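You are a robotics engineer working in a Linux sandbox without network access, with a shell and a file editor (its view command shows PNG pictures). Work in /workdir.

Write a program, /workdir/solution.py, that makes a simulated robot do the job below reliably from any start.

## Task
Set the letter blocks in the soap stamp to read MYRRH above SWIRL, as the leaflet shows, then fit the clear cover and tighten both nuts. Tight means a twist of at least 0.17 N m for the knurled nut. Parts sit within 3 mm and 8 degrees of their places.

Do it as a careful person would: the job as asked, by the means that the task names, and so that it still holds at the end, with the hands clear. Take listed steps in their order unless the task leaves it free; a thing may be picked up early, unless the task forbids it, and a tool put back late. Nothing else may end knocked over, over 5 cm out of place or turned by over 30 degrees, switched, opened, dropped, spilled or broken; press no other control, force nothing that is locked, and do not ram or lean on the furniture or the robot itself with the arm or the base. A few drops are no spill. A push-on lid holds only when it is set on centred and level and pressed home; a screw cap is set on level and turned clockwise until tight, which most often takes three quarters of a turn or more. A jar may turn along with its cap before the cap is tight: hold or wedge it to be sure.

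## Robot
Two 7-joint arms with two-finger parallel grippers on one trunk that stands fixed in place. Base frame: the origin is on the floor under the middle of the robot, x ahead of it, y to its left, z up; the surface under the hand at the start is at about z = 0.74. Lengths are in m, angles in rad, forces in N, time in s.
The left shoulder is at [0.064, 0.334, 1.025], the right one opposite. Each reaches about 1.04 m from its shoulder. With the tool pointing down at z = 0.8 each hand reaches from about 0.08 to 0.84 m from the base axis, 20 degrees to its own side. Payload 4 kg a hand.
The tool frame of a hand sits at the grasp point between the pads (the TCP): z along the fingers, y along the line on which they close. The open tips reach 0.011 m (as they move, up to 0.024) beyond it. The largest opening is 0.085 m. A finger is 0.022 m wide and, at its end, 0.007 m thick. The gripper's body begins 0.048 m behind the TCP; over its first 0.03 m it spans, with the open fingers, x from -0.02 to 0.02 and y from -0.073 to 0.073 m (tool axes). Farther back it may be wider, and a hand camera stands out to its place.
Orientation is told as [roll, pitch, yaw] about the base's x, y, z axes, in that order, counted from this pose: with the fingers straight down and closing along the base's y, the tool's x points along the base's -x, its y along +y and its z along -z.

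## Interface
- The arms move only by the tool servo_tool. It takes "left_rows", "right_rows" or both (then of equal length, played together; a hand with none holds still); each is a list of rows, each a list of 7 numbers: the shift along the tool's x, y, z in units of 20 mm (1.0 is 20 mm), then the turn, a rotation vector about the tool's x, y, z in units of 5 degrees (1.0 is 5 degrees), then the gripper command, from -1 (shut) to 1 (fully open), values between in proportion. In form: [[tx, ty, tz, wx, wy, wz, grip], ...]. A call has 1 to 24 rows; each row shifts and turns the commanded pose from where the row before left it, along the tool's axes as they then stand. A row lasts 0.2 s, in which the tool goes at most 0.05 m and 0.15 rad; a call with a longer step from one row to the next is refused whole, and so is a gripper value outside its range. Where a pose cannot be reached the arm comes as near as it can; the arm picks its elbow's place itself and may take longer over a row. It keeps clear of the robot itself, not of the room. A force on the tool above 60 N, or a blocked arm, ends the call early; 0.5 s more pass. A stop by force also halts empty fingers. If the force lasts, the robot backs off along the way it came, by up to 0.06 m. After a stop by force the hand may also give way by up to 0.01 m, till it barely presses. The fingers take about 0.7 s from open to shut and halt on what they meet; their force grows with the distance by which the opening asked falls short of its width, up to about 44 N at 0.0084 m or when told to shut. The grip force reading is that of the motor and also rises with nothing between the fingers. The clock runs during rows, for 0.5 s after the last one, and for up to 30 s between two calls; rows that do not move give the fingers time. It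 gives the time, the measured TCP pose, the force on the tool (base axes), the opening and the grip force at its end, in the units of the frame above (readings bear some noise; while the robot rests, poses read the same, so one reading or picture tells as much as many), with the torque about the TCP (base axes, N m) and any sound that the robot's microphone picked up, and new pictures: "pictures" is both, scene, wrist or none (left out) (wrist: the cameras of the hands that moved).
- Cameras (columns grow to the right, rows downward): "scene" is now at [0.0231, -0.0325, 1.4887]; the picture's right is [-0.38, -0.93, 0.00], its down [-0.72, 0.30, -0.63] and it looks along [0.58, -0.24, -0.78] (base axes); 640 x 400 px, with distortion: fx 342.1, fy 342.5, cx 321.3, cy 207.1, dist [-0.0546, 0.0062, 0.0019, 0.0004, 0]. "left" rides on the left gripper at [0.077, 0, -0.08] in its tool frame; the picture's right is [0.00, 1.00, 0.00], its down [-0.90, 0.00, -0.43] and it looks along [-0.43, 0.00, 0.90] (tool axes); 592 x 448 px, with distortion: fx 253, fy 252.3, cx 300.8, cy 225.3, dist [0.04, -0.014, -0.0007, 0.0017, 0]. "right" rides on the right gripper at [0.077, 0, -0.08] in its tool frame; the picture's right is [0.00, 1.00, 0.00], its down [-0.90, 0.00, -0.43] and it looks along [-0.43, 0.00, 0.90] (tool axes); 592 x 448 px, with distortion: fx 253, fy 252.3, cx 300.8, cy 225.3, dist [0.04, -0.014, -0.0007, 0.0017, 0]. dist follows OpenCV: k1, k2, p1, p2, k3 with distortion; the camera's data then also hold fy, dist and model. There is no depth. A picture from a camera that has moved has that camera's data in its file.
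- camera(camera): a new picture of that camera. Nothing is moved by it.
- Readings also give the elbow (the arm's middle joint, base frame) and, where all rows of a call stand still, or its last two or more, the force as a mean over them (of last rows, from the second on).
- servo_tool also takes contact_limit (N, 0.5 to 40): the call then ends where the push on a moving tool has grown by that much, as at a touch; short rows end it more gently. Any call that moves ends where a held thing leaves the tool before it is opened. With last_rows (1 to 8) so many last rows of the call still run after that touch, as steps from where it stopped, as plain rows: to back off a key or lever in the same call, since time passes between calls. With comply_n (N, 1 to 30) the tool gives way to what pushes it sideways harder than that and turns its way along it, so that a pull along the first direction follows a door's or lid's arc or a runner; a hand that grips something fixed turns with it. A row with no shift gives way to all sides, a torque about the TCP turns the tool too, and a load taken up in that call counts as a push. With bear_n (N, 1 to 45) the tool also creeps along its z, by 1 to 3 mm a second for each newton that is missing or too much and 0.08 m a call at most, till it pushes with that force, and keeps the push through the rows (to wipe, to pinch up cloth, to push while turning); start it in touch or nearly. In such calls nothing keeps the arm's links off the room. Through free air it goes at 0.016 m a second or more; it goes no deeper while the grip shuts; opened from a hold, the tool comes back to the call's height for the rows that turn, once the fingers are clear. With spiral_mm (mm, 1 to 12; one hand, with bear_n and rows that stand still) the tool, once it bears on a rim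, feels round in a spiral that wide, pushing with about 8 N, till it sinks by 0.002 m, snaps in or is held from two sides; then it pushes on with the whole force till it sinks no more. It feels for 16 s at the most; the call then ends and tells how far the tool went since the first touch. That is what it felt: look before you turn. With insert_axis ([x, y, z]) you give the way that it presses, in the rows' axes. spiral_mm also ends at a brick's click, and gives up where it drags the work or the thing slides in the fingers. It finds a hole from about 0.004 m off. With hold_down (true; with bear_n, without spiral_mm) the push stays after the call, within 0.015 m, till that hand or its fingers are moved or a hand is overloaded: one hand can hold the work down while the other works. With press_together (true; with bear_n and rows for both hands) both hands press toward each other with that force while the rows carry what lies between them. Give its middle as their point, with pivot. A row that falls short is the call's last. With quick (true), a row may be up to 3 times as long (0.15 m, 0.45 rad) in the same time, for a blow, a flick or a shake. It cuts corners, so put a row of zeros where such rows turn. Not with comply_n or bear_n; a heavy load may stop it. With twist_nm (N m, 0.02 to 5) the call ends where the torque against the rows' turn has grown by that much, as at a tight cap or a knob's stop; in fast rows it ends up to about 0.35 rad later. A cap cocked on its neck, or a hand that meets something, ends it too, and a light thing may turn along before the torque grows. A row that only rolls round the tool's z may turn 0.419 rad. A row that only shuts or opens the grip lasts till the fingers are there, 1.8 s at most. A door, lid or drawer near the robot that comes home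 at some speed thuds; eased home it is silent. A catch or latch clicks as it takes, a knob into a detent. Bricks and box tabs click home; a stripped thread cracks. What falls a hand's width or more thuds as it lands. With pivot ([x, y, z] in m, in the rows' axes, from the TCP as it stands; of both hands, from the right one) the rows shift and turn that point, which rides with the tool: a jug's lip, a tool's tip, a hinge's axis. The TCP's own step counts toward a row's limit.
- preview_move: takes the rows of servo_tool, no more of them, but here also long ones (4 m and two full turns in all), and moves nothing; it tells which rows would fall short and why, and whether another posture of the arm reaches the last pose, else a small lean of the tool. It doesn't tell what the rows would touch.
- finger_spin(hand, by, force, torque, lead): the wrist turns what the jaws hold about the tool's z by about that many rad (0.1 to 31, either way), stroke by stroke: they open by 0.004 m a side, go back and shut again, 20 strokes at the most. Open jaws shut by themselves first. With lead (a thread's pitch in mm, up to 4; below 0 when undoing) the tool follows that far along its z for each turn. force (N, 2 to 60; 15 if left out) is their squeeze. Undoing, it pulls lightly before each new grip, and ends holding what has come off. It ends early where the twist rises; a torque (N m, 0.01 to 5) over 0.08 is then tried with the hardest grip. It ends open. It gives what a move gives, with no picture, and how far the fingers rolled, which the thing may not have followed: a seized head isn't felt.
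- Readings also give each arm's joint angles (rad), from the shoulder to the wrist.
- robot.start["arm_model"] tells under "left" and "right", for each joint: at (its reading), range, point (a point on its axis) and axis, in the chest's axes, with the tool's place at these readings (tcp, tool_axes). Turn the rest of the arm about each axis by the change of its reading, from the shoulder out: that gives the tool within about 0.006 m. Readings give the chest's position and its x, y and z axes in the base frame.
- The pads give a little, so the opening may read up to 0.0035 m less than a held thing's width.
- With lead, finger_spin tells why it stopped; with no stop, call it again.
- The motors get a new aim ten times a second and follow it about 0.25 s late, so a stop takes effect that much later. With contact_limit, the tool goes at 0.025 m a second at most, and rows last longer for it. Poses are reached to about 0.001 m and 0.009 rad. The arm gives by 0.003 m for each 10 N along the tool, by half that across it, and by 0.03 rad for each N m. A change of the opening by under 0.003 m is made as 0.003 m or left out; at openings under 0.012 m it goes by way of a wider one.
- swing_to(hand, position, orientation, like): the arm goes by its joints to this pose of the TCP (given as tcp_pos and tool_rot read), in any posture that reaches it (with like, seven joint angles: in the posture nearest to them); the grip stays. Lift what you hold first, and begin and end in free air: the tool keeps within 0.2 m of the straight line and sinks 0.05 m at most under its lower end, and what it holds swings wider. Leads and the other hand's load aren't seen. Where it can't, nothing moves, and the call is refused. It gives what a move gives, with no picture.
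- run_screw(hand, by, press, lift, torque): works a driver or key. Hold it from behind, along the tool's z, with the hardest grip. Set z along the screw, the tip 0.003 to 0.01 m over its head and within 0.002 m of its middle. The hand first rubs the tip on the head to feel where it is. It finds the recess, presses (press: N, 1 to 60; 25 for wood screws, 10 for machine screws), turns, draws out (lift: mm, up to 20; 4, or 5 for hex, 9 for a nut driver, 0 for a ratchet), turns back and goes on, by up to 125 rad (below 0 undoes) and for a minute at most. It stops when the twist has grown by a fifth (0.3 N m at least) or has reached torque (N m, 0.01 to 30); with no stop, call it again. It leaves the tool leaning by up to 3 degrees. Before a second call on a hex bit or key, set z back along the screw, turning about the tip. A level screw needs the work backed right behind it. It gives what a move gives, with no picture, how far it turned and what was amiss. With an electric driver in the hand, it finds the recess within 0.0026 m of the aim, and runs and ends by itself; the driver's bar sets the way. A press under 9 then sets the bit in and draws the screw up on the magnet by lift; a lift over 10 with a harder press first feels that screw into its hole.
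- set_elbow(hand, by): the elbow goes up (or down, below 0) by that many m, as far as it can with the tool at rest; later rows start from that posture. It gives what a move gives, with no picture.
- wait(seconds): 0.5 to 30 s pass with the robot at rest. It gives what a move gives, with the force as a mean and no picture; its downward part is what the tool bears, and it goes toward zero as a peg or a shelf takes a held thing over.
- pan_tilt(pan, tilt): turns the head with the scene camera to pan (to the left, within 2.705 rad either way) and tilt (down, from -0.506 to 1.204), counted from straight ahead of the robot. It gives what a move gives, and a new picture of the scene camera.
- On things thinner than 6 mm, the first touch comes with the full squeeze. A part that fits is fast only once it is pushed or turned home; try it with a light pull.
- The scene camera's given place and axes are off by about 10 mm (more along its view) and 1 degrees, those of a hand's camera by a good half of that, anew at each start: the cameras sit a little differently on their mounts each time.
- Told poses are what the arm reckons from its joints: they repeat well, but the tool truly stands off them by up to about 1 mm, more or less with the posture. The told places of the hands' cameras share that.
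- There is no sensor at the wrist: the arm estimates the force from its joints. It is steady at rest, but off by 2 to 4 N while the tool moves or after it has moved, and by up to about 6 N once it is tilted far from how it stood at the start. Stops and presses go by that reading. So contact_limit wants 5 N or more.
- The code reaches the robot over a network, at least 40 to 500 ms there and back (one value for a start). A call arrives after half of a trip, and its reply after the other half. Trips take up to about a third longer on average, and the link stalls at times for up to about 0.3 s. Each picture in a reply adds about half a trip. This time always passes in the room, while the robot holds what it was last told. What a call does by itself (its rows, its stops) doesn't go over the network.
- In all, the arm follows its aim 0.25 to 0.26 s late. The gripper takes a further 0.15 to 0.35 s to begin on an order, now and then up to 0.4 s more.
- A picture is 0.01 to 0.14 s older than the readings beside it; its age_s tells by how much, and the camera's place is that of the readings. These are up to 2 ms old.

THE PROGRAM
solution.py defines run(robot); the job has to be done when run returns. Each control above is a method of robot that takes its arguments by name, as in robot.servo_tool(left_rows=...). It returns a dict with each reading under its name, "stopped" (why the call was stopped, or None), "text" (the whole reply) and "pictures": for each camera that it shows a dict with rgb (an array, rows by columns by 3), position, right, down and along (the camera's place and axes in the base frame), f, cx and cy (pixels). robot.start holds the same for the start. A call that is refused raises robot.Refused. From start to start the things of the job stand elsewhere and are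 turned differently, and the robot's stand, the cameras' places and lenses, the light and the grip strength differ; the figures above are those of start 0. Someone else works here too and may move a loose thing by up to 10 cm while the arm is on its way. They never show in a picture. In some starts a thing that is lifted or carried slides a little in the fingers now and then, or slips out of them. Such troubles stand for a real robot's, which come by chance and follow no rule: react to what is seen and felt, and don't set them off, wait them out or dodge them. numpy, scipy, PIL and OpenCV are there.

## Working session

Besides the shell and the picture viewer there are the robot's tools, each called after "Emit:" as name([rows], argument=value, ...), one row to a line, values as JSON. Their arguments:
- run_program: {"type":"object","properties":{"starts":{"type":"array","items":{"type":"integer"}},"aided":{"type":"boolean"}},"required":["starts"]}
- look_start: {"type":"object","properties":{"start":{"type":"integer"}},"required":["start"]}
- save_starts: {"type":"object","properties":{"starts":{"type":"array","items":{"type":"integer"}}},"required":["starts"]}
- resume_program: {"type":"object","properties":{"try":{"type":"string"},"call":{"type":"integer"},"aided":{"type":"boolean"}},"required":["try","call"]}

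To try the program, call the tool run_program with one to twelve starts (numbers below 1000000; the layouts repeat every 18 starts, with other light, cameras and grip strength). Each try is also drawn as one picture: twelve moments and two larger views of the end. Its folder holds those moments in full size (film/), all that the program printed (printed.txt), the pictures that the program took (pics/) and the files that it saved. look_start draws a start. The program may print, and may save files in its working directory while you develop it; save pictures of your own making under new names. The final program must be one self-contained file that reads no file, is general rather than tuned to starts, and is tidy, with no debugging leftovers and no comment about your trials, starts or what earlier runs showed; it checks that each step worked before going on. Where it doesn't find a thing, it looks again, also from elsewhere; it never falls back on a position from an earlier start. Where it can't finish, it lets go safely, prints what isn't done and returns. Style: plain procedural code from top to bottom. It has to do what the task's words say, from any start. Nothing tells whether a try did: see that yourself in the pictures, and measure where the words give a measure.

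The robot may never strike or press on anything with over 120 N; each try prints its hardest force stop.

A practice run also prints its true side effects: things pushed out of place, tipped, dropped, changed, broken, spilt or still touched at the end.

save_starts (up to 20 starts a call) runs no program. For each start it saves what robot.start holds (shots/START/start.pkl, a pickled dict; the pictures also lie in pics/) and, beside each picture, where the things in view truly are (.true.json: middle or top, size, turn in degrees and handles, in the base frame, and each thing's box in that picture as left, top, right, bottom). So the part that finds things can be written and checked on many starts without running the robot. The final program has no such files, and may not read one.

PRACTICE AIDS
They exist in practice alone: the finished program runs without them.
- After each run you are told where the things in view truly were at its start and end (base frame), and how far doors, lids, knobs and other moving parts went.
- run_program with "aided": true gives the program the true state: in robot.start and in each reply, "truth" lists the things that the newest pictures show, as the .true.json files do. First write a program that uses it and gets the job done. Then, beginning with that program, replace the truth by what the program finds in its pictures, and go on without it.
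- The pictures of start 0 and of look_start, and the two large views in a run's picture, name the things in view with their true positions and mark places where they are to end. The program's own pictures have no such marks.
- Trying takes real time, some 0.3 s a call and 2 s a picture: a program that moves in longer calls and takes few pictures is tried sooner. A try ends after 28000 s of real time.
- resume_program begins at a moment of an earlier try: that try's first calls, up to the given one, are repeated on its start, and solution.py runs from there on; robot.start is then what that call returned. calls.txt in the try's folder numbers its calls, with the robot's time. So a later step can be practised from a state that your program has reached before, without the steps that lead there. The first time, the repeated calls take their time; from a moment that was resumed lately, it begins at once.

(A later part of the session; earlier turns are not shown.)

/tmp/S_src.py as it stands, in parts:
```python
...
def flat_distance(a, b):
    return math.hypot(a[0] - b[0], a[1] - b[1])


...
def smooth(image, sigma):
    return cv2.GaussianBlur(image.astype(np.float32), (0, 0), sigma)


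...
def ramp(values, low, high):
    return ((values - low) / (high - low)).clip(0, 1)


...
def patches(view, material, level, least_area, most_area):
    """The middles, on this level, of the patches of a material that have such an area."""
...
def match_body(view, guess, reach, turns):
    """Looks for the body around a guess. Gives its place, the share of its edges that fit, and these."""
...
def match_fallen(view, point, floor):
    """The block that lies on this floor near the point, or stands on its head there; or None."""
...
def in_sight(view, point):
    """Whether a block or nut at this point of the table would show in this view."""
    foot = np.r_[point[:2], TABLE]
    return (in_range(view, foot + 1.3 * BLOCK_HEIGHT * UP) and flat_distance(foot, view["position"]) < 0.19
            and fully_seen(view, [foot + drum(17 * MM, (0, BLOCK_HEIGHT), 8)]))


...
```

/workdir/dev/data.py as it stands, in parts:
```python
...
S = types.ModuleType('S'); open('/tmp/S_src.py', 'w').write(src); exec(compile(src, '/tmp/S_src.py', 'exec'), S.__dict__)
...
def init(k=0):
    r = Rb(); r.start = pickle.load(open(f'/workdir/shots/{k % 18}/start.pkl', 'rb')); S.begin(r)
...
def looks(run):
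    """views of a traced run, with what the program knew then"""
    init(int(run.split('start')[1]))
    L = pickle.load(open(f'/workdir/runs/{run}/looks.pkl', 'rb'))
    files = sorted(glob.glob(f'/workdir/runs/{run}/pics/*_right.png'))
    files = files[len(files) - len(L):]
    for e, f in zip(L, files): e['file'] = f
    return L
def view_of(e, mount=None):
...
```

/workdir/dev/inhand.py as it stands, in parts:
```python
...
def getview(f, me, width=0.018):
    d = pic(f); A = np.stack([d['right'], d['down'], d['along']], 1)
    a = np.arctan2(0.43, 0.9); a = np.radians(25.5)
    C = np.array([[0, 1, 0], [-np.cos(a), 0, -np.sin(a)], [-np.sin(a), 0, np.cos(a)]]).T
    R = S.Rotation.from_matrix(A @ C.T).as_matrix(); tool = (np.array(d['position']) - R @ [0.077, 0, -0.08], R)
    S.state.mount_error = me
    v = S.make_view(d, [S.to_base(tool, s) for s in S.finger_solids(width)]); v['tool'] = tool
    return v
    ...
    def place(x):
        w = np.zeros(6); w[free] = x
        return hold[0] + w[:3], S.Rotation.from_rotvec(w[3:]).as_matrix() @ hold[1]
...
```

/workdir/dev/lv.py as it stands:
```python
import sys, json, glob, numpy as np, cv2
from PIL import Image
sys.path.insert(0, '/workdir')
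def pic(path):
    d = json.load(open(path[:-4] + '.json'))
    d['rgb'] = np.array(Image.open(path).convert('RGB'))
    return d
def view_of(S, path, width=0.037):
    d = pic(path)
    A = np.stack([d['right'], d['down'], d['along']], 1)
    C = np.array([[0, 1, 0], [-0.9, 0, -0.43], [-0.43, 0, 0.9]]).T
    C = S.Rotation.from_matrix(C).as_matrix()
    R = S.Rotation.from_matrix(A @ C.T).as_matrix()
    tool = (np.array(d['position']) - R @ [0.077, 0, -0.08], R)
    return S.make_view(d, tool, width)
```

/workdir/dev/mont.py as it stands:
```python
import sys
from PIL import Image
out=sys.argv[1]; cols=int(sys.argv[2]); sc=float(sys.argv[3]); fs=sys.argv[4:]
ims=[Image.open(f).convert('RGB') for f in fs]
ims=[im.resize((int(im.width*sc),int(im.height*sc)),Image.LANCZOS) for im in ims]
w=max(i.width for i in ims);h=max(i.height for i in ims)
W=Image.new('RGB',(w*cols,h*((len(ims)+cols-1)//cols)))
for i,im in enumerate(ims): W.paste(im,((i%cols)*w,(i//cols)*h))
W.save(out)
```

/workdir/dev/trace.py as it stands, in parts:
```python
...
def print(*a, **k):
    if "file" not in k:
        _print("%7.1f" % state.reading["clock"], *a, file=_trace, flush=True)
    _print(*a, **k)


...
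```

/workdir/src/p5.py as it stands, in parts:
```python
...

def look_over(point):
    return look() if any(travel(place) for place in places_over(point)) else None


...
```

```bash
cd /workdir/dev && cat > t17.py <<'E'
from inhand import *
L = looks('021_start4')
sel = [e for e in L if 339 < e['clock'] < 350][:3]
L0 = looks('021_start0'); sel += [e for e in L0 if 672 < e['clock'] < 770 and e['who'] in('take','look_over')]
for e in sel:
    v = view_of(e)
    fb = [S.match_fallen(v, p, S.TABLE) for p in S.patches(v, 'cream', S.TABLE + .01, 1.5e-4, 1.3e-3) if min(S.flat_distance(p, q) for q in ([.527,-.723],[.558,-.341],[.4,-.34])) < 0.03]
    print(e['file'][-24:], e['who'], e['clock'], [(b.rest, b.place[0].round(4), round(b.score, 2), S.in_sight(v, b.place[0])) for b in fb if b])
os.system('python3 mont.py m.png 3 0.8 ' + ' '.join(e['file'] for e in sel[:9]))
E
python3 t17.py
```

```text
tart4/pics/214_right.png set_block 339.8 []
tart4/pics/216_right.png look_over 344.1 [('face', array([ 0.5271, -0.7233,  0.749 ]), 0.97, True)]
tart4/pics/220_right.png take 349.1 [('face', array([ 0.5271, -0.7234,  0.749 ]), 0.97, False)]
tart0/pics/318_right.png look_over 674.1 [('face', array([ 0.5575, -0.3416,  0.749 ]), 0.94, True)]
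tart0/pics/320_right.png look_over 677.0 [('face', array([ 0.5582, -0.3414,  0.749 ]), 0.96, True)]
tart0/pics/323_right.png take 682.3 [('top', array([ 0.5538, -0.3407,  0.748 ]), 0.92, True)]
tart0/pics/325_right.png look_over 685.7 [('face', array([ 0.5579, -0.3415,  0.749 ]), 0.96, True)]
tart0/pics/328_right.png take 690.8 [('face', array([ 0.5573, -0.3416,  0.749 ]), 0.95, True)]
tart0/pics/331_right.png look_over 694.2 [('face', array([ 0.5579, -0.3415,  0.749 ]), 0.97, True)]
tart0/pics/333_right.png look_over 697.1 [('face', array([ 0.5579, -0.3415,  0.749 ]), 0.97, True)]
tart0/pics/336_right.png take 702.2 [('face', array([ 0.5575, -0.3414,  0.749 ]), 0.96, True)]
tart0/pics/340_right.png take 709.1 []
tart0/pics/342_right.png take 711.2 []
tart0/pics/351_right.png look_over 732.9 [('face', array([ 0.4002, -0.3407,  0.749 ]), 0.96, True)]
tart0/pics/353_right.png look_over 735.4 [('face', array([ 0.4002, -0.3406,  0.749 ]), 0.94, True)]
tart0/pics/356_right.png take 743.3 []
tart0/pics/358_right.png look_over 749.6 [('face', array([ 0.4003, -0.3406,  0.749 ]), 0.95, True)]
tart0/pics/360_right.png look_over 752.1 [('face', array([ 0.4002, -0.3407,  0.749 ]), 0.91, True)]
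tart0/pics/363_right.png take 759.5 [('face', array([ 0.4005, -0.3415,  0.749 ]), 0.93, True)]
tart0/pics/367_right.png take 766.5 []
tart0/pics/369_right.png take 768.5 []
```

View /workdir/dev/m.png

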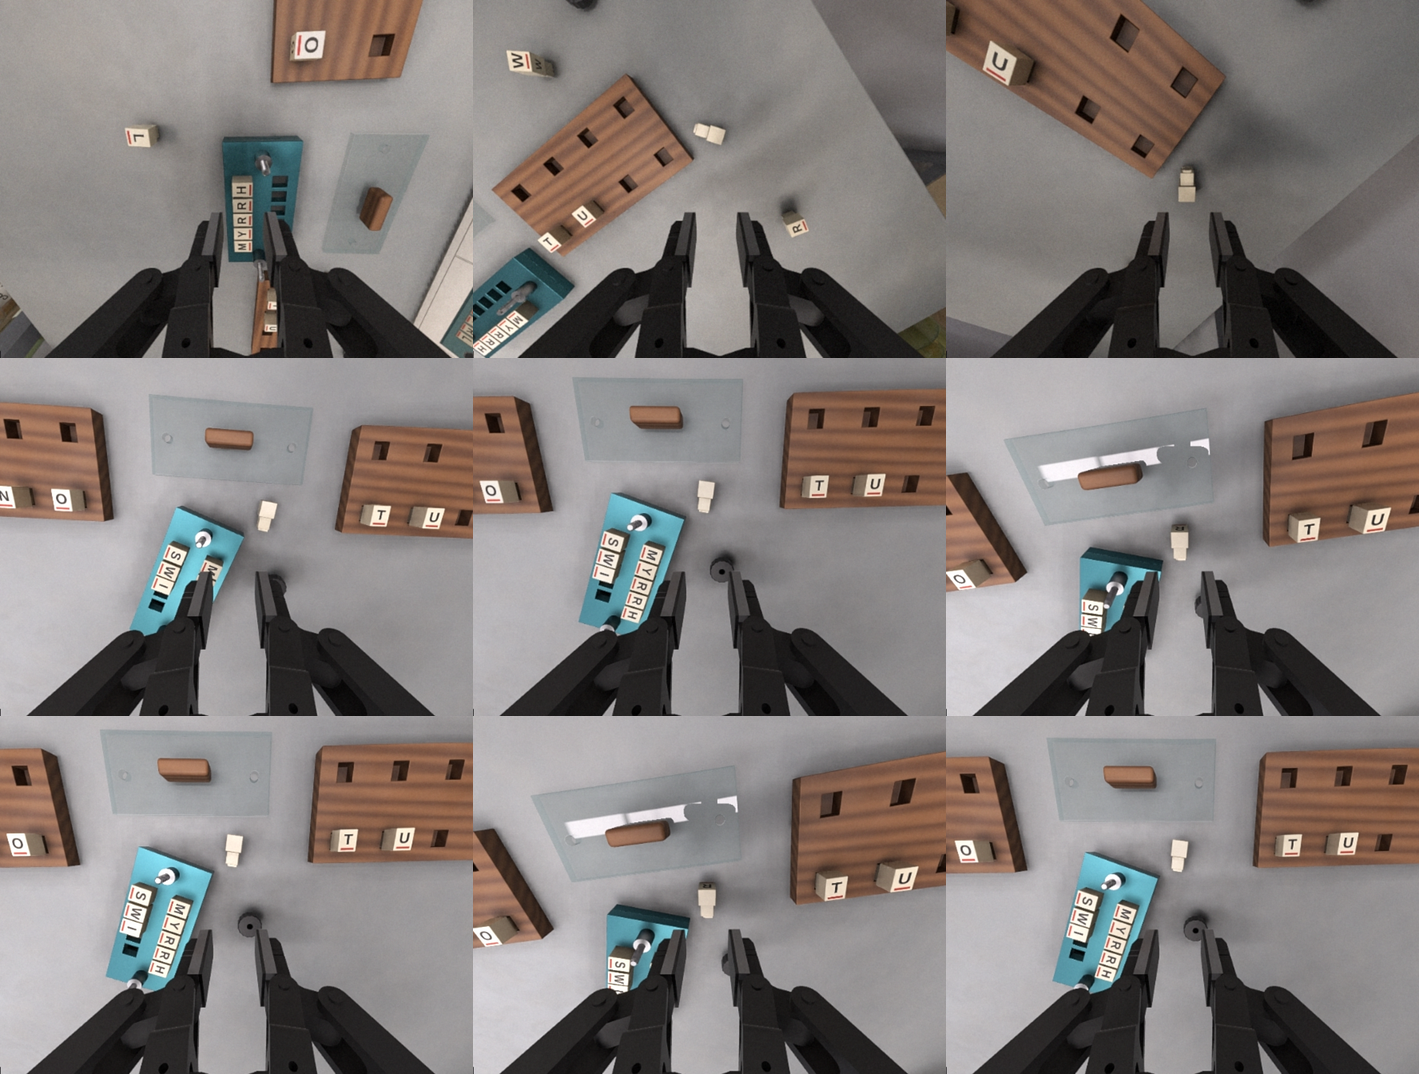

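```bash
cd /workdir && P=runs/020_start0/pics; ls $P/*_right.png | sed 's/.*pics.//' | tail -22 | tr '\n' ' '; python3 dev/mont.py dev/m.png 3 0.9 $P/285_right.png $P/292_right.png $P/297_right.png $P/314_right.png $P/322_right.png $P/333_right.png; tail -n +121 runs/020_start0/printed.txt | cut -c1-150 | head -20
```

```text
282_right.png 285_right.png 292_right.png 297_right.png 314_right.png 322_right.png 333_right.png 338_right.png 344_right.png 357_right.png 361_right.png 367_right.png 380_right.png 383_right.png 390_right.png 403_right.png 406_right.png 412_right.png 426_right.png 429_right.png 435_right.png 449_right.png   884.2 spin 884.2 0.017 the twist at the wrist rose to the torque asked for [ 0.5331 -0.2944  0.8117] -1.55
  886.0 refit 0.86 73 [0.0016 0.0249]
  886.0 nut None
  898.9 >move_stamp body   [ 0.4817 -0.2668  0.758 ] 153
  898.9 >take body   [ 0.4817 -0.2668  0.758 ] 153 turn 0.00 lean 0.00 room 0.049
  939.3 refit 0.95 115 [0.0017 0.007 ]
Trying again: the stamp had to be moved
  941.7 >take nut   [ 0.7372 -0.1267  0.756 ] 0 turn 5.76 lean 0.00 room 0.017
  970.3 refit 0.81 73 [0.0015 0.0017]
swing refused: it found no way there; nothing moved
Trying again: the left hand did not get to the stud
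  980.0 >put_down 0.016
  985.5 STOPPED stopped in row 8 (right hand): the force on the tool changed by as much as was asked; the commanded pose now lies on the row's line, a
  996.7 >take nut   [ 0.4405 -0.2816  0.756 ] 0 turn 3.14 lean 0.00 room 0.014
 1015.6 refit 0.82 77 [0.002  0.0007]
swing refused: it found no way there; nothing moved
Trying again: the left hand did not get to the stud
 1025.4 >put_down 0.016
 1041.6 >take nut   [ 0.4413 -0.2813  0.756 ] 0 turn 3.14 lean 0.00 room 0.013
 1060.7 refit 0.79 73 [0.0021 0.0007]
```

View /workdir/dev/m.png

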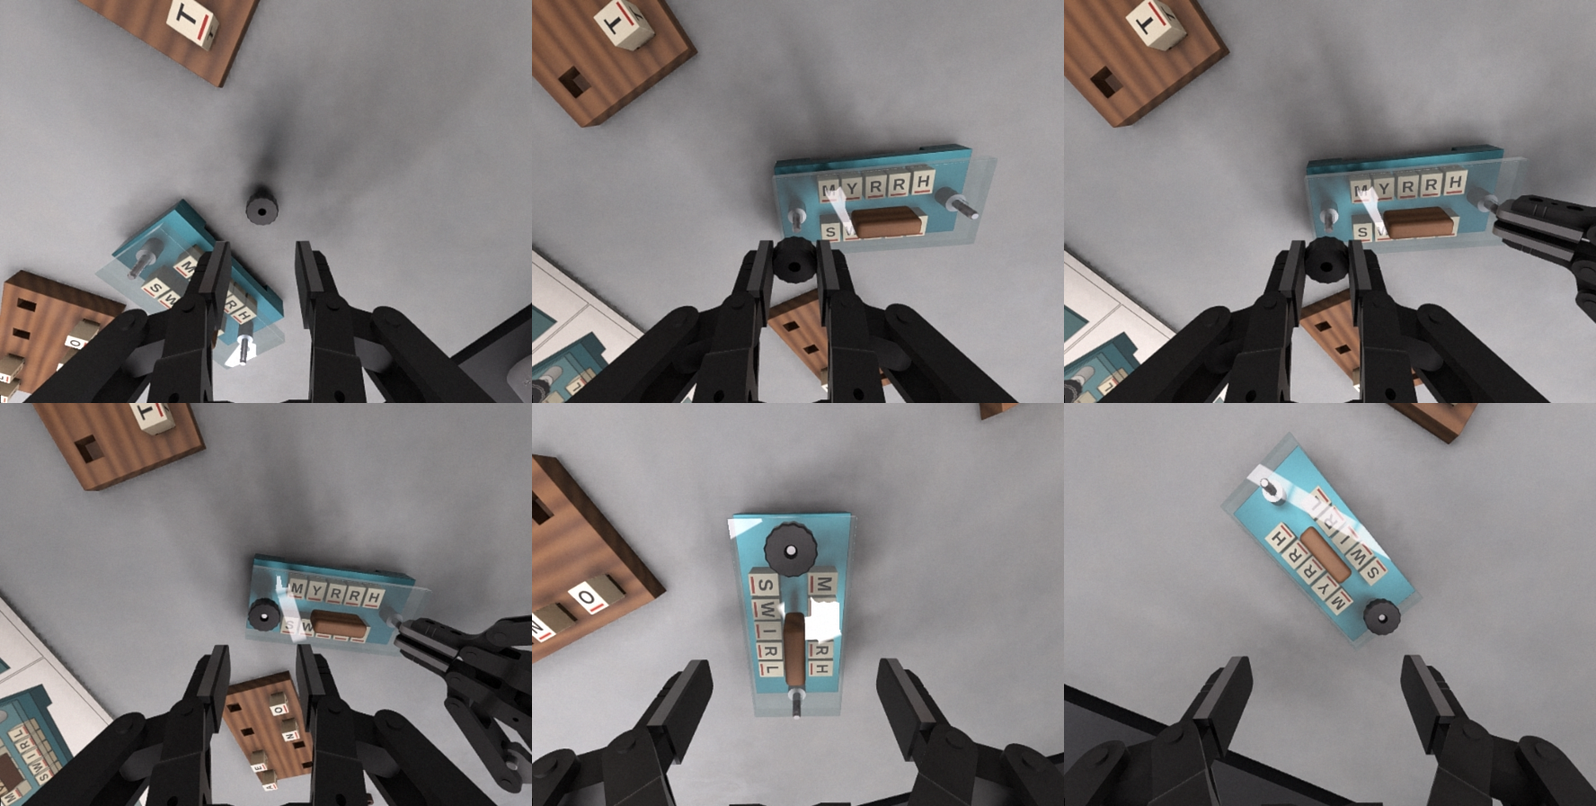

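```bash
cd /workdir/dev && cat > t18.py <<'E'
from inhand import *
ims = []
init(0); me = np.array([2.5, -3.1, -3., 0.2, 14.7, 13.2]) * 1e-3
fs = ['../runs/020_start0/pics/%s_right.png' % n for n in ('285', '314', '322', '333')] + ['../runs/021_start0/pics/320_right.png']
for run in ('021_start4', '021_start13'):
    L = looks(run); fs += [L[1]['file'], L[-1]['file']]
for f in fs:
    v = getview(f, me)
    red, green, blue = cv2.split(S.smooth(v['rgb'], 0.8)); light = (red + green + blue) / 3
    chroma = np.maximum(np.abs(red - blue), np.abs(red - green)) / (light + 0.1)
    dark = S.ramp(-light, -0.62, -0.48) * S.ramp(-chroma, -0.2, -0.12)
    im = (v['rgb'] * 140).clip(0, 255); im[..., 0] = im[..., 0] * (1 - dark) + 255 * dark
    ims.append(im.astype(np.uint8))
W = np.vstack([np.hstack(ims[i:i + 3]) for i in (0, 3, 6)])
Image.fromarray(W).resize((1420, 1075)).save('m.png')
for run in ('021_start0', '021_start13'):
    L = looks(run); out = []
    for a, b in zip(L, L[1:]):
        if a['who'] == 'bring_over' and b['who'] == 'lower_home':
            v = view_of(b); body, share, edges = S.match_body(v, b['body'], 0.008, range(-6, 7, 3))
            out.append('%.2f/%d %s' % (share, len(edges[0]), ((body[0] - b['body'][0]) * 1e3).round(1)[:2]))
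    print(run, out)
E
python3 t18.py
```

```text
021_start0 ['0.99/264 [-0.3  0.1]', '1.00/154 [-0.4  0.2]', '0.83/144 [-0.1  0.5]', '0.84/194 [0.5 0.2]', '0.92/181 [ 0.1 -0.1]', '0.81/87 [0.4 0.1]', '0.84/101 [-0.   0.4]', '0.84/120 [0.2 0.1]', '0.79/92 [-0.1 -0.2]', '0.90/99 [ 0.1 -0.2]', '0.96/82 [-0.  -0.1]', '0.88/57 [ 0.1 -0.2]', '0.89/96 [-0.1  0.2]', '0.98/102 [-0.   0.1]']
021_start13 ['0.97/240 [ 0.2 -0.3]', '0.98/232 [ 0.3 -0.1]', '1.00/166 [0.  0.2]', '0.99/187 [-0.  -0.4]', '0.99/186 [-0.   0.1]', '1.00/165 [-0.2  0.3]', '0.95/123 [-0.1 -0.1]', '0.96/77 [-0.3  0.1]', '1.00/63 [-0.2  0.4]', '0.95/78 [-0.1 -0.2]', '0.96/79 [-0.2 -0.1]', '1.00/43 [-0.2 -0.1]', '0.99/97 [-0.1  0.3]']
```

View /workdir/dev/m.png

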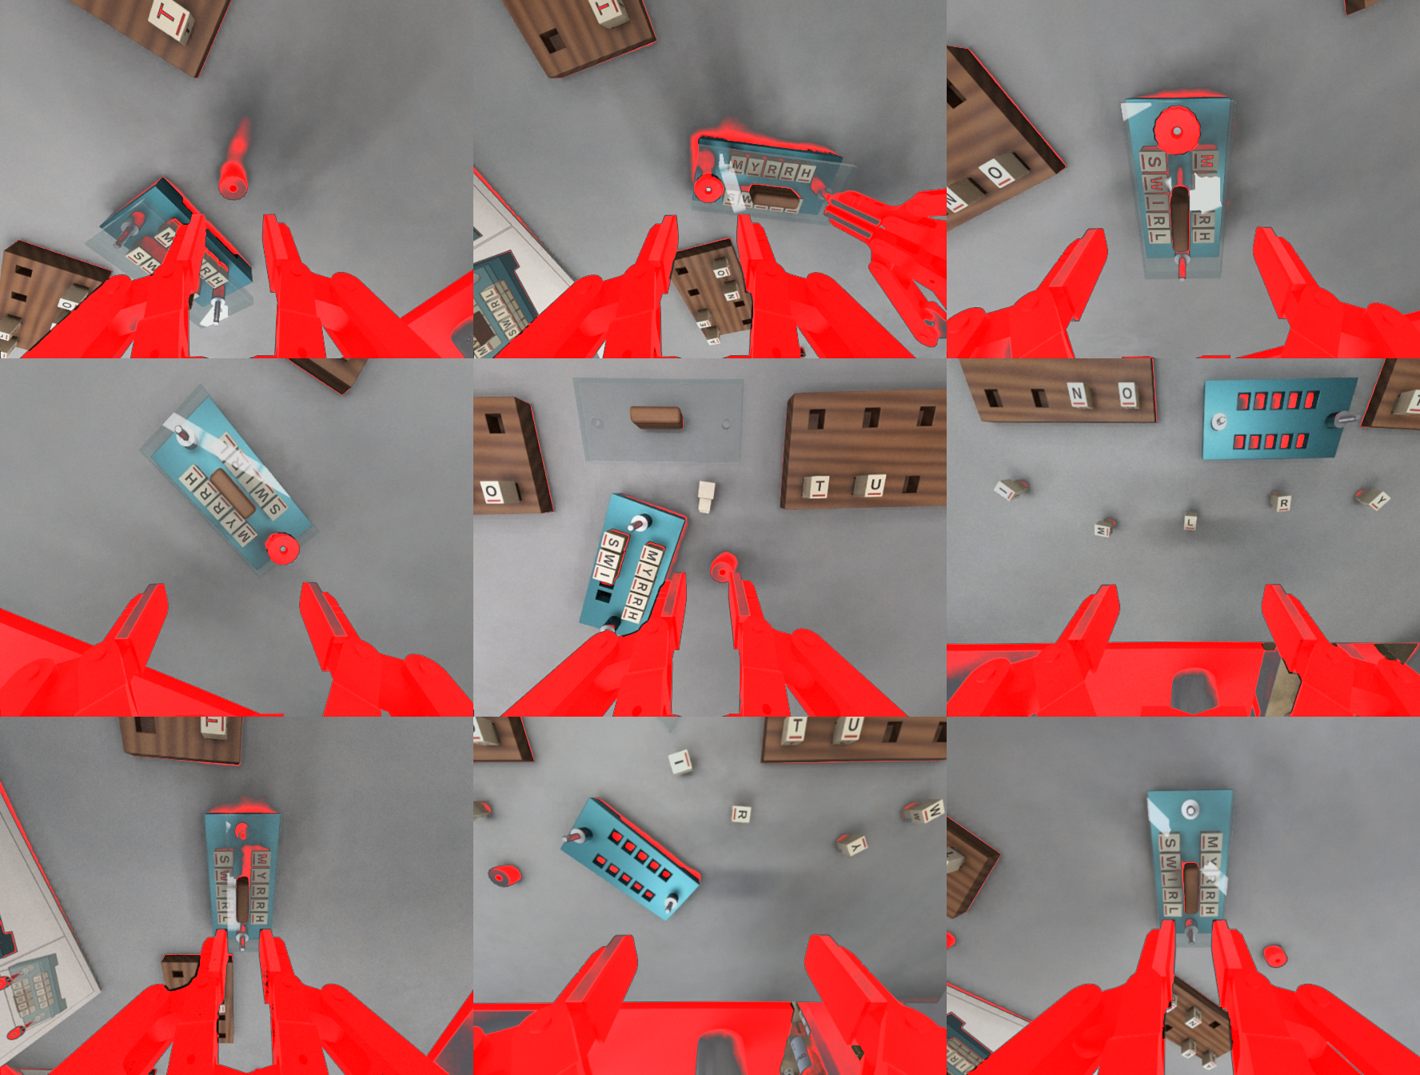

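```bash
cd /workdir && ls && wc -l src/*.py dev/*.py && cat src/p1.py
```

```text
dev
pics
runs
shots
solution.py
src
start0
   318 src/p1.py
   245 src/p2.py
   171 src/p3.py
   185 src/p4.py
   128 src/p5.py
   288 src/p6.py
   243 src/p7.py
    88 dev/base.py
    14 dev/base2.py
    20 dev/cal0.py
    62 dev/cal1.py
    40 dev/data.py
     8 dev/dbg.py
    29 dev/e1.py
    27 dev/e10.py
    13 dev/e11.py
    30 dev/e12.py
    31 dev/e13.py
    26 dev/e14.py
    39 dev/e2.py
    25 dev/e3.py
    39 dev/e4.py
    36 dev/e5.py
    18 dev/e6.py
    11 dev/e7.py
    21 dev/e8.py
    28 dev/e9.py
    27 dev/hold.py
    38 dev/inhand.py
    24 dev/lay.py
    15 dev/lv.py
    41 dev/m1.py
    18 dev/m2.py
    30 dev/m3.py
     9 dev/mont.py
    11 dev/t1.py
    15 dev/t10.py
    20 dev/t11.py
    30 dev/t12.py
    16 dev/t13.py
    10 dev/t14.py
    12 dev/t15.py
     8 dev/t16.py
     9 dev/t17.py
    22 dev/t18.py
     9 dev/t2.py
    16 dev/t3.py
    37 dev/t4.py
    51 dev/t5.py
    29 dev/t6.py
    16 dev/t7.py
    23 dev/t8.py
    16 dev/t9.py
     9 dev/tab.py
    88 dev/trace.py
    35 dev/vis.py
    35 dev/x1.py
    26 dev/x2.py
  2928 total
"""Sets the soap stamp to MYRRH above SWIRL, fits the clear cover and tightens both nuts.

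The right hand does the work and looks with its own camera; the left hand steadies the stamp.
Lengths are in metres and angles in radians, unless a name or comment says millimetres.
A place is a pair (origin, rotation matrix) in the base frame.
"""
import functools
import itertools
import math
from types import SimpleNamespace

import cv2
import numpy as np
from scipy.ndimage import map_coordinates
from scipy.optimize import least_squares
from scipy.spatial import ConvexHull
from scipy.spatial.transform import Rotation

MM = 0.001
UP = np.array([0.0, 0.0, 1.0])
TEXT = "MYRRHSWIRL"
TABLE, RACK_TOP, SAFE_HEIGHT = 0.74, 0.756, 0.806

# The stamp body: origin in the middle of its top face, x along the lines of text.
BODY_LENGTH, BODY_WIDTH, BODY_HEIGHT = 144 * MM, 70 * MM, 18 * MM
SOCKET_LENGTH, SOCKET_WIDTH = 12.4 * MM, 14.4 * MM
SOCKETS = np.array([[(i % 5 - 2) * 16.5, 18 if i < 5 else -18, 0] for i in range(10)]) * MM
STUDS = np.array([[-58, 0, 0], [58, 0, 0]]) * MM
COLLAR_HEIGHT, STUD_HEIGHT = 16 * MM, 37 * MM
COVER_SEAT, NUT_START, NUT_SEAT = 23 * MM, 46.5 * MM, 41 * MM

# A letter block: origin in the middle of its lettered top, x along the line of text.
HEAD_LENGTH, HEAD_WIDTH, HEAD_HEIGHT, BLOCK_HEIGHT = 15 * MM, 18 * MM, 16 * MM, 28.5 * MM
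SHANK_LENGTH, SHANK_WIDTH, SHANK_END = 11 * MM, 13 * MM, 27 * MM

# The letters on the blocks, spares included, each as one stroke of a pen (millimetres).
STROKES = {
    "A": [(-3.0, -2.4), (0.1, 5.0), (3.2, -2.4), (2.1, -0.3), (-2.1, -0.3)],
    "E": [(2.8, 4.6), (-2.2, 4.6), (-2.2, 1.3), (2.4, 1.3), (-2.2, 1.3), (-2.2, -2.2), (3.0, -2.2)],
    "H": [(-2.7, 4.6), (-2.7, -2.3), (-2.7, 1.3), (2.7, 1.3), (2.7, 4.6), (2.7, -2.3)],
    "I": [(0.0, 4.5), (0.0, -2.3)],
    "L": [(-2.0, 4.5), (-2.0, -2.3), (2.5, -2.3)],
    "M": [(-3.5, -2.4), (-3.2, 4.8), (0.0, -2.1), (3.2, 4.8), (3.5, -2.4)],
    "N": [(-2.7, -2.3), (-2.7, 4.7), (2.7, -2.5), (2.7, 4.6)],
    "O": [(-1.4, 4.5), (1.4, 4.5), (3.2, 2.8), (3.2, -0.6), (1.3, -2.4), (-1.3, -2.4), (-3.2, -0.6),
          (-3.2, 2.8), (-1.4, 4.5)],
    "R": [(-2.6, -2.4), (-2.6, 4.5), (1.2, 4.5), (2.7, 3.6), (2.9, 2.1), (1.3, 0.7), (-2.6, 0.7),
          (0.5, 0.7), (2.9, -2.5)],
    "S": [(2.3, 4.0), (1.0, 4.7), (-1.3, 4.7), (-2.7, 3.6), (-2.2, 2.0), (2.3, 0.7), (2.7, -1.0),
          (1.3, -2.3), (-1.4, -2.3), (-2.9, -1.2)],
    "T": [(-2.7, 4.5), (2.7, 4.5), (0.0, 4.5), (0.0, -2.4)],
    "U": [(-2.7, 4.5), (-2.7, -1.1), (-1.2, -2.3), (1.2, -2.3), (2.7, -1.1), (2.7, 4.5)],
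    "W": [(-4.7, 4.7), (-2.5, -2.6), (0.0, 4.8), (2.5, -2.6), (4.7, 4.7)],
    "Y": [(-2.7, 4.7), (0.0, 0.5), (0.0, -2.3), (0.0, 0.5), (2.7, 4.7)]}
BAR_OFFSET = 6.7 * MM

# A fallen block's axes for each part of its head that it can rest on; if it lies, its top faces x.
RESTS = {"face": np.array([[0.0, 0, 1], [1, 0, 0], [0, 1, 0]]),
         "side": np.array([[0.0, 0, 1], [0, -1, 0], [1, 0, 0]]),
         "top": np.diag([1.0, -1, -1])}

# The cover: origin in the middle of the plate's top face, x along its length.
COVER_LENGTH, COVER_WIDTH, COVER_THICKNESS = 144 * MM, 66 * MM, 6 * MM
HANDLE_LENGTH, HANDLE_WIDTH, HANDLE_HEIGHT = 38 * MM, 12 * MM, 24 * MM

# A nut: origin in the middle of its top face.
NUT_RADIUS, BOSS_RADIUS, BORE_RADIUS = 12.3 * MM, 7.5 * MM, 3 * MM
NUT_HEIGHT, KNURL_HEIGHT = 16 * MM, 11 * MM

LEAFLET_LEAN = math.radians(30)

FINGERS_DOWN = np.diag([-1.0, 1.0, -1.0])
FULL_OPENING = 0.085
UPPER_ARM, FOREARM, WRIST_TO_TCP = 0.4208, 0.3143, 0.3095

state = SimpleNamespace()


class Mishap(Exception):
    """A step went wrong and has to be begun again."""


class GiveUp(Exception):
    """The job cannot be finished."""


# ---------------------------------------------------------------- geometry

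def about_z(angle):
    return Rotation.from_rotvec(angle * UP).as_matrix()


def about_y(angle):
    return Rotation.from_rotvec([0, angle, 0]).as_matrix()


def wrap(angle):
    return (angle + math.pi) % (2 * math.pi) - math.pi


def heading(vector):
    return math.atan2(vector[1], vector[0])


def flat_distance(a, b):
    return math.hypot(a[0] - b[0], a[1] - b[1])


def turn_between(first, second):
    return Rotation.from_matrix(second @ first.T).as_rotvec()


def to_base(place, points):
    return place[0] + np.asarray(points) @ place[1].T


def to_local(place, points):
    return (np.asarray(points) - place[0]) @ place[1]


def within(outer, inner):
    """A place given in the axes of the place outer, as a place in the base frame."""
    return to_base(outer, inner[0]), outer[1] @ inner[1]


def inverse(place):
    return -place[0] @ place[1], place[1].T


def apart(first, second):
    """The distance and the angle between two places."""
    return np.linalg.norm(first[0] - second[0]), np.linalg.norm(turn_between(first[1], second[1]))


def level_place(x, y, z, yaw):
    return np.array([x, y, z]), about_z(yaw)


def raised(place, height):
    return place[0] + height * UP, place[1]


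def tool_frame(yaw, lean=0.0):
    """Fingers down with the camera behind them as seen along yaw; a lean above 0 lifts the camera."""
    return about_z(yaw) @ about_y(lean) @ FINGERS_DOWN


def box(xs, ys, zs):
    return np.array(list(itertools.product(xs, ys, zs)), float)


def drum(radius, zs, sides=24):
    angles = np.arange(sides) * 2 * math.pi / sides
    return np.array([[radius * math.cos(a), radius * math.sin(a), z] for a in angles for z in zs])


# ---------------------------------------------------------------- the arms

def tool_place(hand="right"):
    rotation = Rotation.from_euler("xyz", state.reading[hand + "_tool_rot"]).as_matrix()
    return np.array(state.reading[hand + "_tcp_pos"]), rotation @ FINGERS_DOWN


def joints(hand):
    return np.array(state.reading[hand + "_joint angles"])


def opening(hand="right"):
    return state.reading[hand + "_width"]


def tip_reach(width):
    """How far the finger tips stand beyond the TCP at this opening."""
    return 0.0105 + math.sqrt(0.0571 ** 2 - (0.0376 - (FULL_OPENING - width) / 2) ** 2) - 0.0433


def shoulder(hand):
    return state.chest + state.arms[hand]["point"][1]


def forward_kinematics(hand, angles):
    """The tool's place, and a point on and the axis of each joint."""
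    arm = state.arms[hand]
    turns = Rotation.from_rotvec(arm["axis"] * (angles - arm["at"])[:, None]).as_matrix()
    rotation, shift, points, axes = np.eye(3), state.chest, [], []
    for turn, point, axis in zip(turns, arm["point"], arm["axis"]):
        points.append(shift + rotation @ point)
        axes.append(rotation @ axis)
        shift = shift + rotation @ (point - turn @ point)
        rotation = rotation @ turn
    place = shift + rotation @ arm["tcp"], rotation @ arm["tool_axes"].T
    return place, np.array(points), np.array(axes)


def inverse_kinematics(hand, place, swivel):
    """Elbow-up joint angles for the tool's place with joint 3 at swivel, or None."""
    wrist = place[0] - WRIST_TO_TCP * place[1][:, 2] - shoulder(hand)
    reach = np.linalg.norm(wrist)
    if not 0.24 < reach < UPPER_ARM + FOREARM - 0.008:
        return None
    bend = math.acos((reach ** 2 - UPPER_ARM ** 2 - FOREARM ** 2) / (2 * UPPER_ARM * FOREARM))
    tilt = math.acos(wrist[2] / reach) - math.atan2(FOREARM * math.sin(bend),
                                                    UPPER_ARM + FOREARM * math.cos(bend))
    azimuth = heading(wrist) if hand == "right" else -heading(wrist)
    angles = np.array([azimuth, tilt, 0, bend, 0, max(0.3, math.pi - tilt - bend), 0])
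    reached, _, axes = forward_kinematics(hand, angles)
    angles[6] = turn_between(reached[1], place[1]) @ axes[6]
    for _ in range(40):
        reached, points, axes = forward_kinematics(hand, angles)
        error = np.r_[place[0] - reached[0], turn_between(reached[1], place[1]), swivel - angles[2]]
        if np.abs(error).max() < 1e-4:
            return wrap(angles)
        jacobian = np.vstack([np.cross(axes, reached[0] - points).T, axes.T, np.eye(7)[2]])
        step = np.linalg.solve(jacobian.T @ jacobian + 1e-6 * np.eye(7), jacobian.T @ error)
        angles = angles + step * min(1.0, 0.4 / np.abs(step).max())
    return None


def posture_ok(hand, angles):
    """Within the joints' ranges, with the elbow up and not out toward the shelves at the side."""
    if angles is None:
        return False
    limits = state.arms[hand]["range"]
    margin = np.array([0.1, 0.1, 0.1, 0.06, 0.15, 0.1, 0.15])
    if (angles < limits[:, 0] + margin).any() or (angles > limits[:, 1] - margin).any():
        return False
    elbow = forward_kinematics(hand, angles)[1][3]
    return abs(elbow[1]) < 0.39 + 1.5 * max(0.0, elbow[0] - 0.3) and abs(angles[5]) > 0.15


def find_posture(hand, places):
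    """Joint angles for the first of these places from which the others can be reached too."""
    for swivel in (0.3, 0.6, 0.0, 0.9, -0.3, 1.2):
        first = inverse_kinematics(hand, places[0], swivel)
        if not posture_ok(hand, first):
            continue
        others = (inverse_kinematics(hand, place, swivel) for place in places[1:])
        if all(posture_ok(hand, q) and np.abs(q - first).max() < 1.0 for q in others):
            return first
    return None


def take_reading(reply):
    """Keeps the readings, and notices when the load has left the fingers."""
    state.reading = {**state.reading, **reply}
    if state.load and (opening() < state.load.width - 7 * MM or "left the" in (reply["stopped"] or "")):
        state.lost_at, state.load, state.aim["right"] = tool_place()[0], None, tool_place()
        raise Mishap("the part slipped out of the fingers")
    return reply


def servo(hand, rows, **options):
    rows = [[float(value) for value in row] for row in rows]
    return take_reading(state.robot.servo_tool(**{hand + "_rows": rows}, **options))


def still_row(hand):
    return [0, 0, 0, 0, 0, 0, state.grip[hand]]


def set_opening(width, hand="right"):
    state.grip[hand] = min(1.0, 2 * width / FULL_OPENING - 1)
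    servo(hand, [still_row(hand)])


def glide(place, hand="right", step=0.03, **options):
    """Moves the tool on a straight line. True if it got there without being stopped."""
    start, rotation = state.aim[hand]
    shift = place[0] - start
    turn = Rotation.from_matrix(rotation.T @ place[1]).as_rotvec()
    count = max(1, math.ceil(np.linalg.norm(shift) / step), math.ceil(np.linalg.norm(turn) / 0.12))
    rows = []
    for _ in range(count):
        rows.append([*(rotation.T @ shift / count / 0.02), *(np.degrees(turn / count) / 5), state.grip[hand]])
        rotation = rotation @ Rotation.from_rotvec(turn / count).as_matrix()
    for first in range(0, count, 24):
        stopped = servo(hand, rows[first:first + 24], **options)["stopped"]
        if stopped:
            position, rotation = tool_place(hand)
            if "on the row's line" in stopped and shift.any():
                position = start + shift * ((position - start) @ shift) / (shift @ shift)
                rotation = place[1] if np.linalg.norm(turn) < 0.02 else rotation
            state.aim[hand] = position, rotation
            return False
    state.aim[hand] = place
    return True


def swing(hand, place, angles):
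    """Goes by the joints to this place and posture. True if the tool got there."""
    orientation = Rotation.from_matrix(place[1] @ FINGERS_DOWN).as_euler("xyz")
    try:
        reply = state.robot.swing_to(hand=hand, position=place[0].tolist(),
                                     orientation=orientation.tolist(), like=angles.tolist())
    except state.robot.Refused as refusal:
        print("swing refused:", refusal)
        return False
    take_reading(reply)
    arrived = np.linalg.norm(tool_place(hand)[0] - place[0]) < 0.004 and not reply["stopped"]
    state.aim[hand] = place if arrived else tool_place(hand)
    return arrived


def begin(robot):
    start = robot.start
    state.robot, state.reading = robot, dict(start)
    state.chest = np.array(start["chest position"])
    state.arms = {hand: {key: np.array(value, float) for key, value in arm.items()}
                  for hand, arm in start["arm_model"].items()}
    state.aim = {hand: tool_place(hand) for hand in ("left", "right")}
    state.grip = {"left": 1.0, "right": 1.0}
    state.mount_error, state.calibrated = np.zeros(6), False
    state.leaflets, state.things = [], []
    state.wood, state.racks = np.zeros((2, *MAP.shape[:2]), np.uint8)
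    state.body, state.filled, state.covered, state.nutted = None, [], False, []
    state.load, state.lost_at = None, None
```

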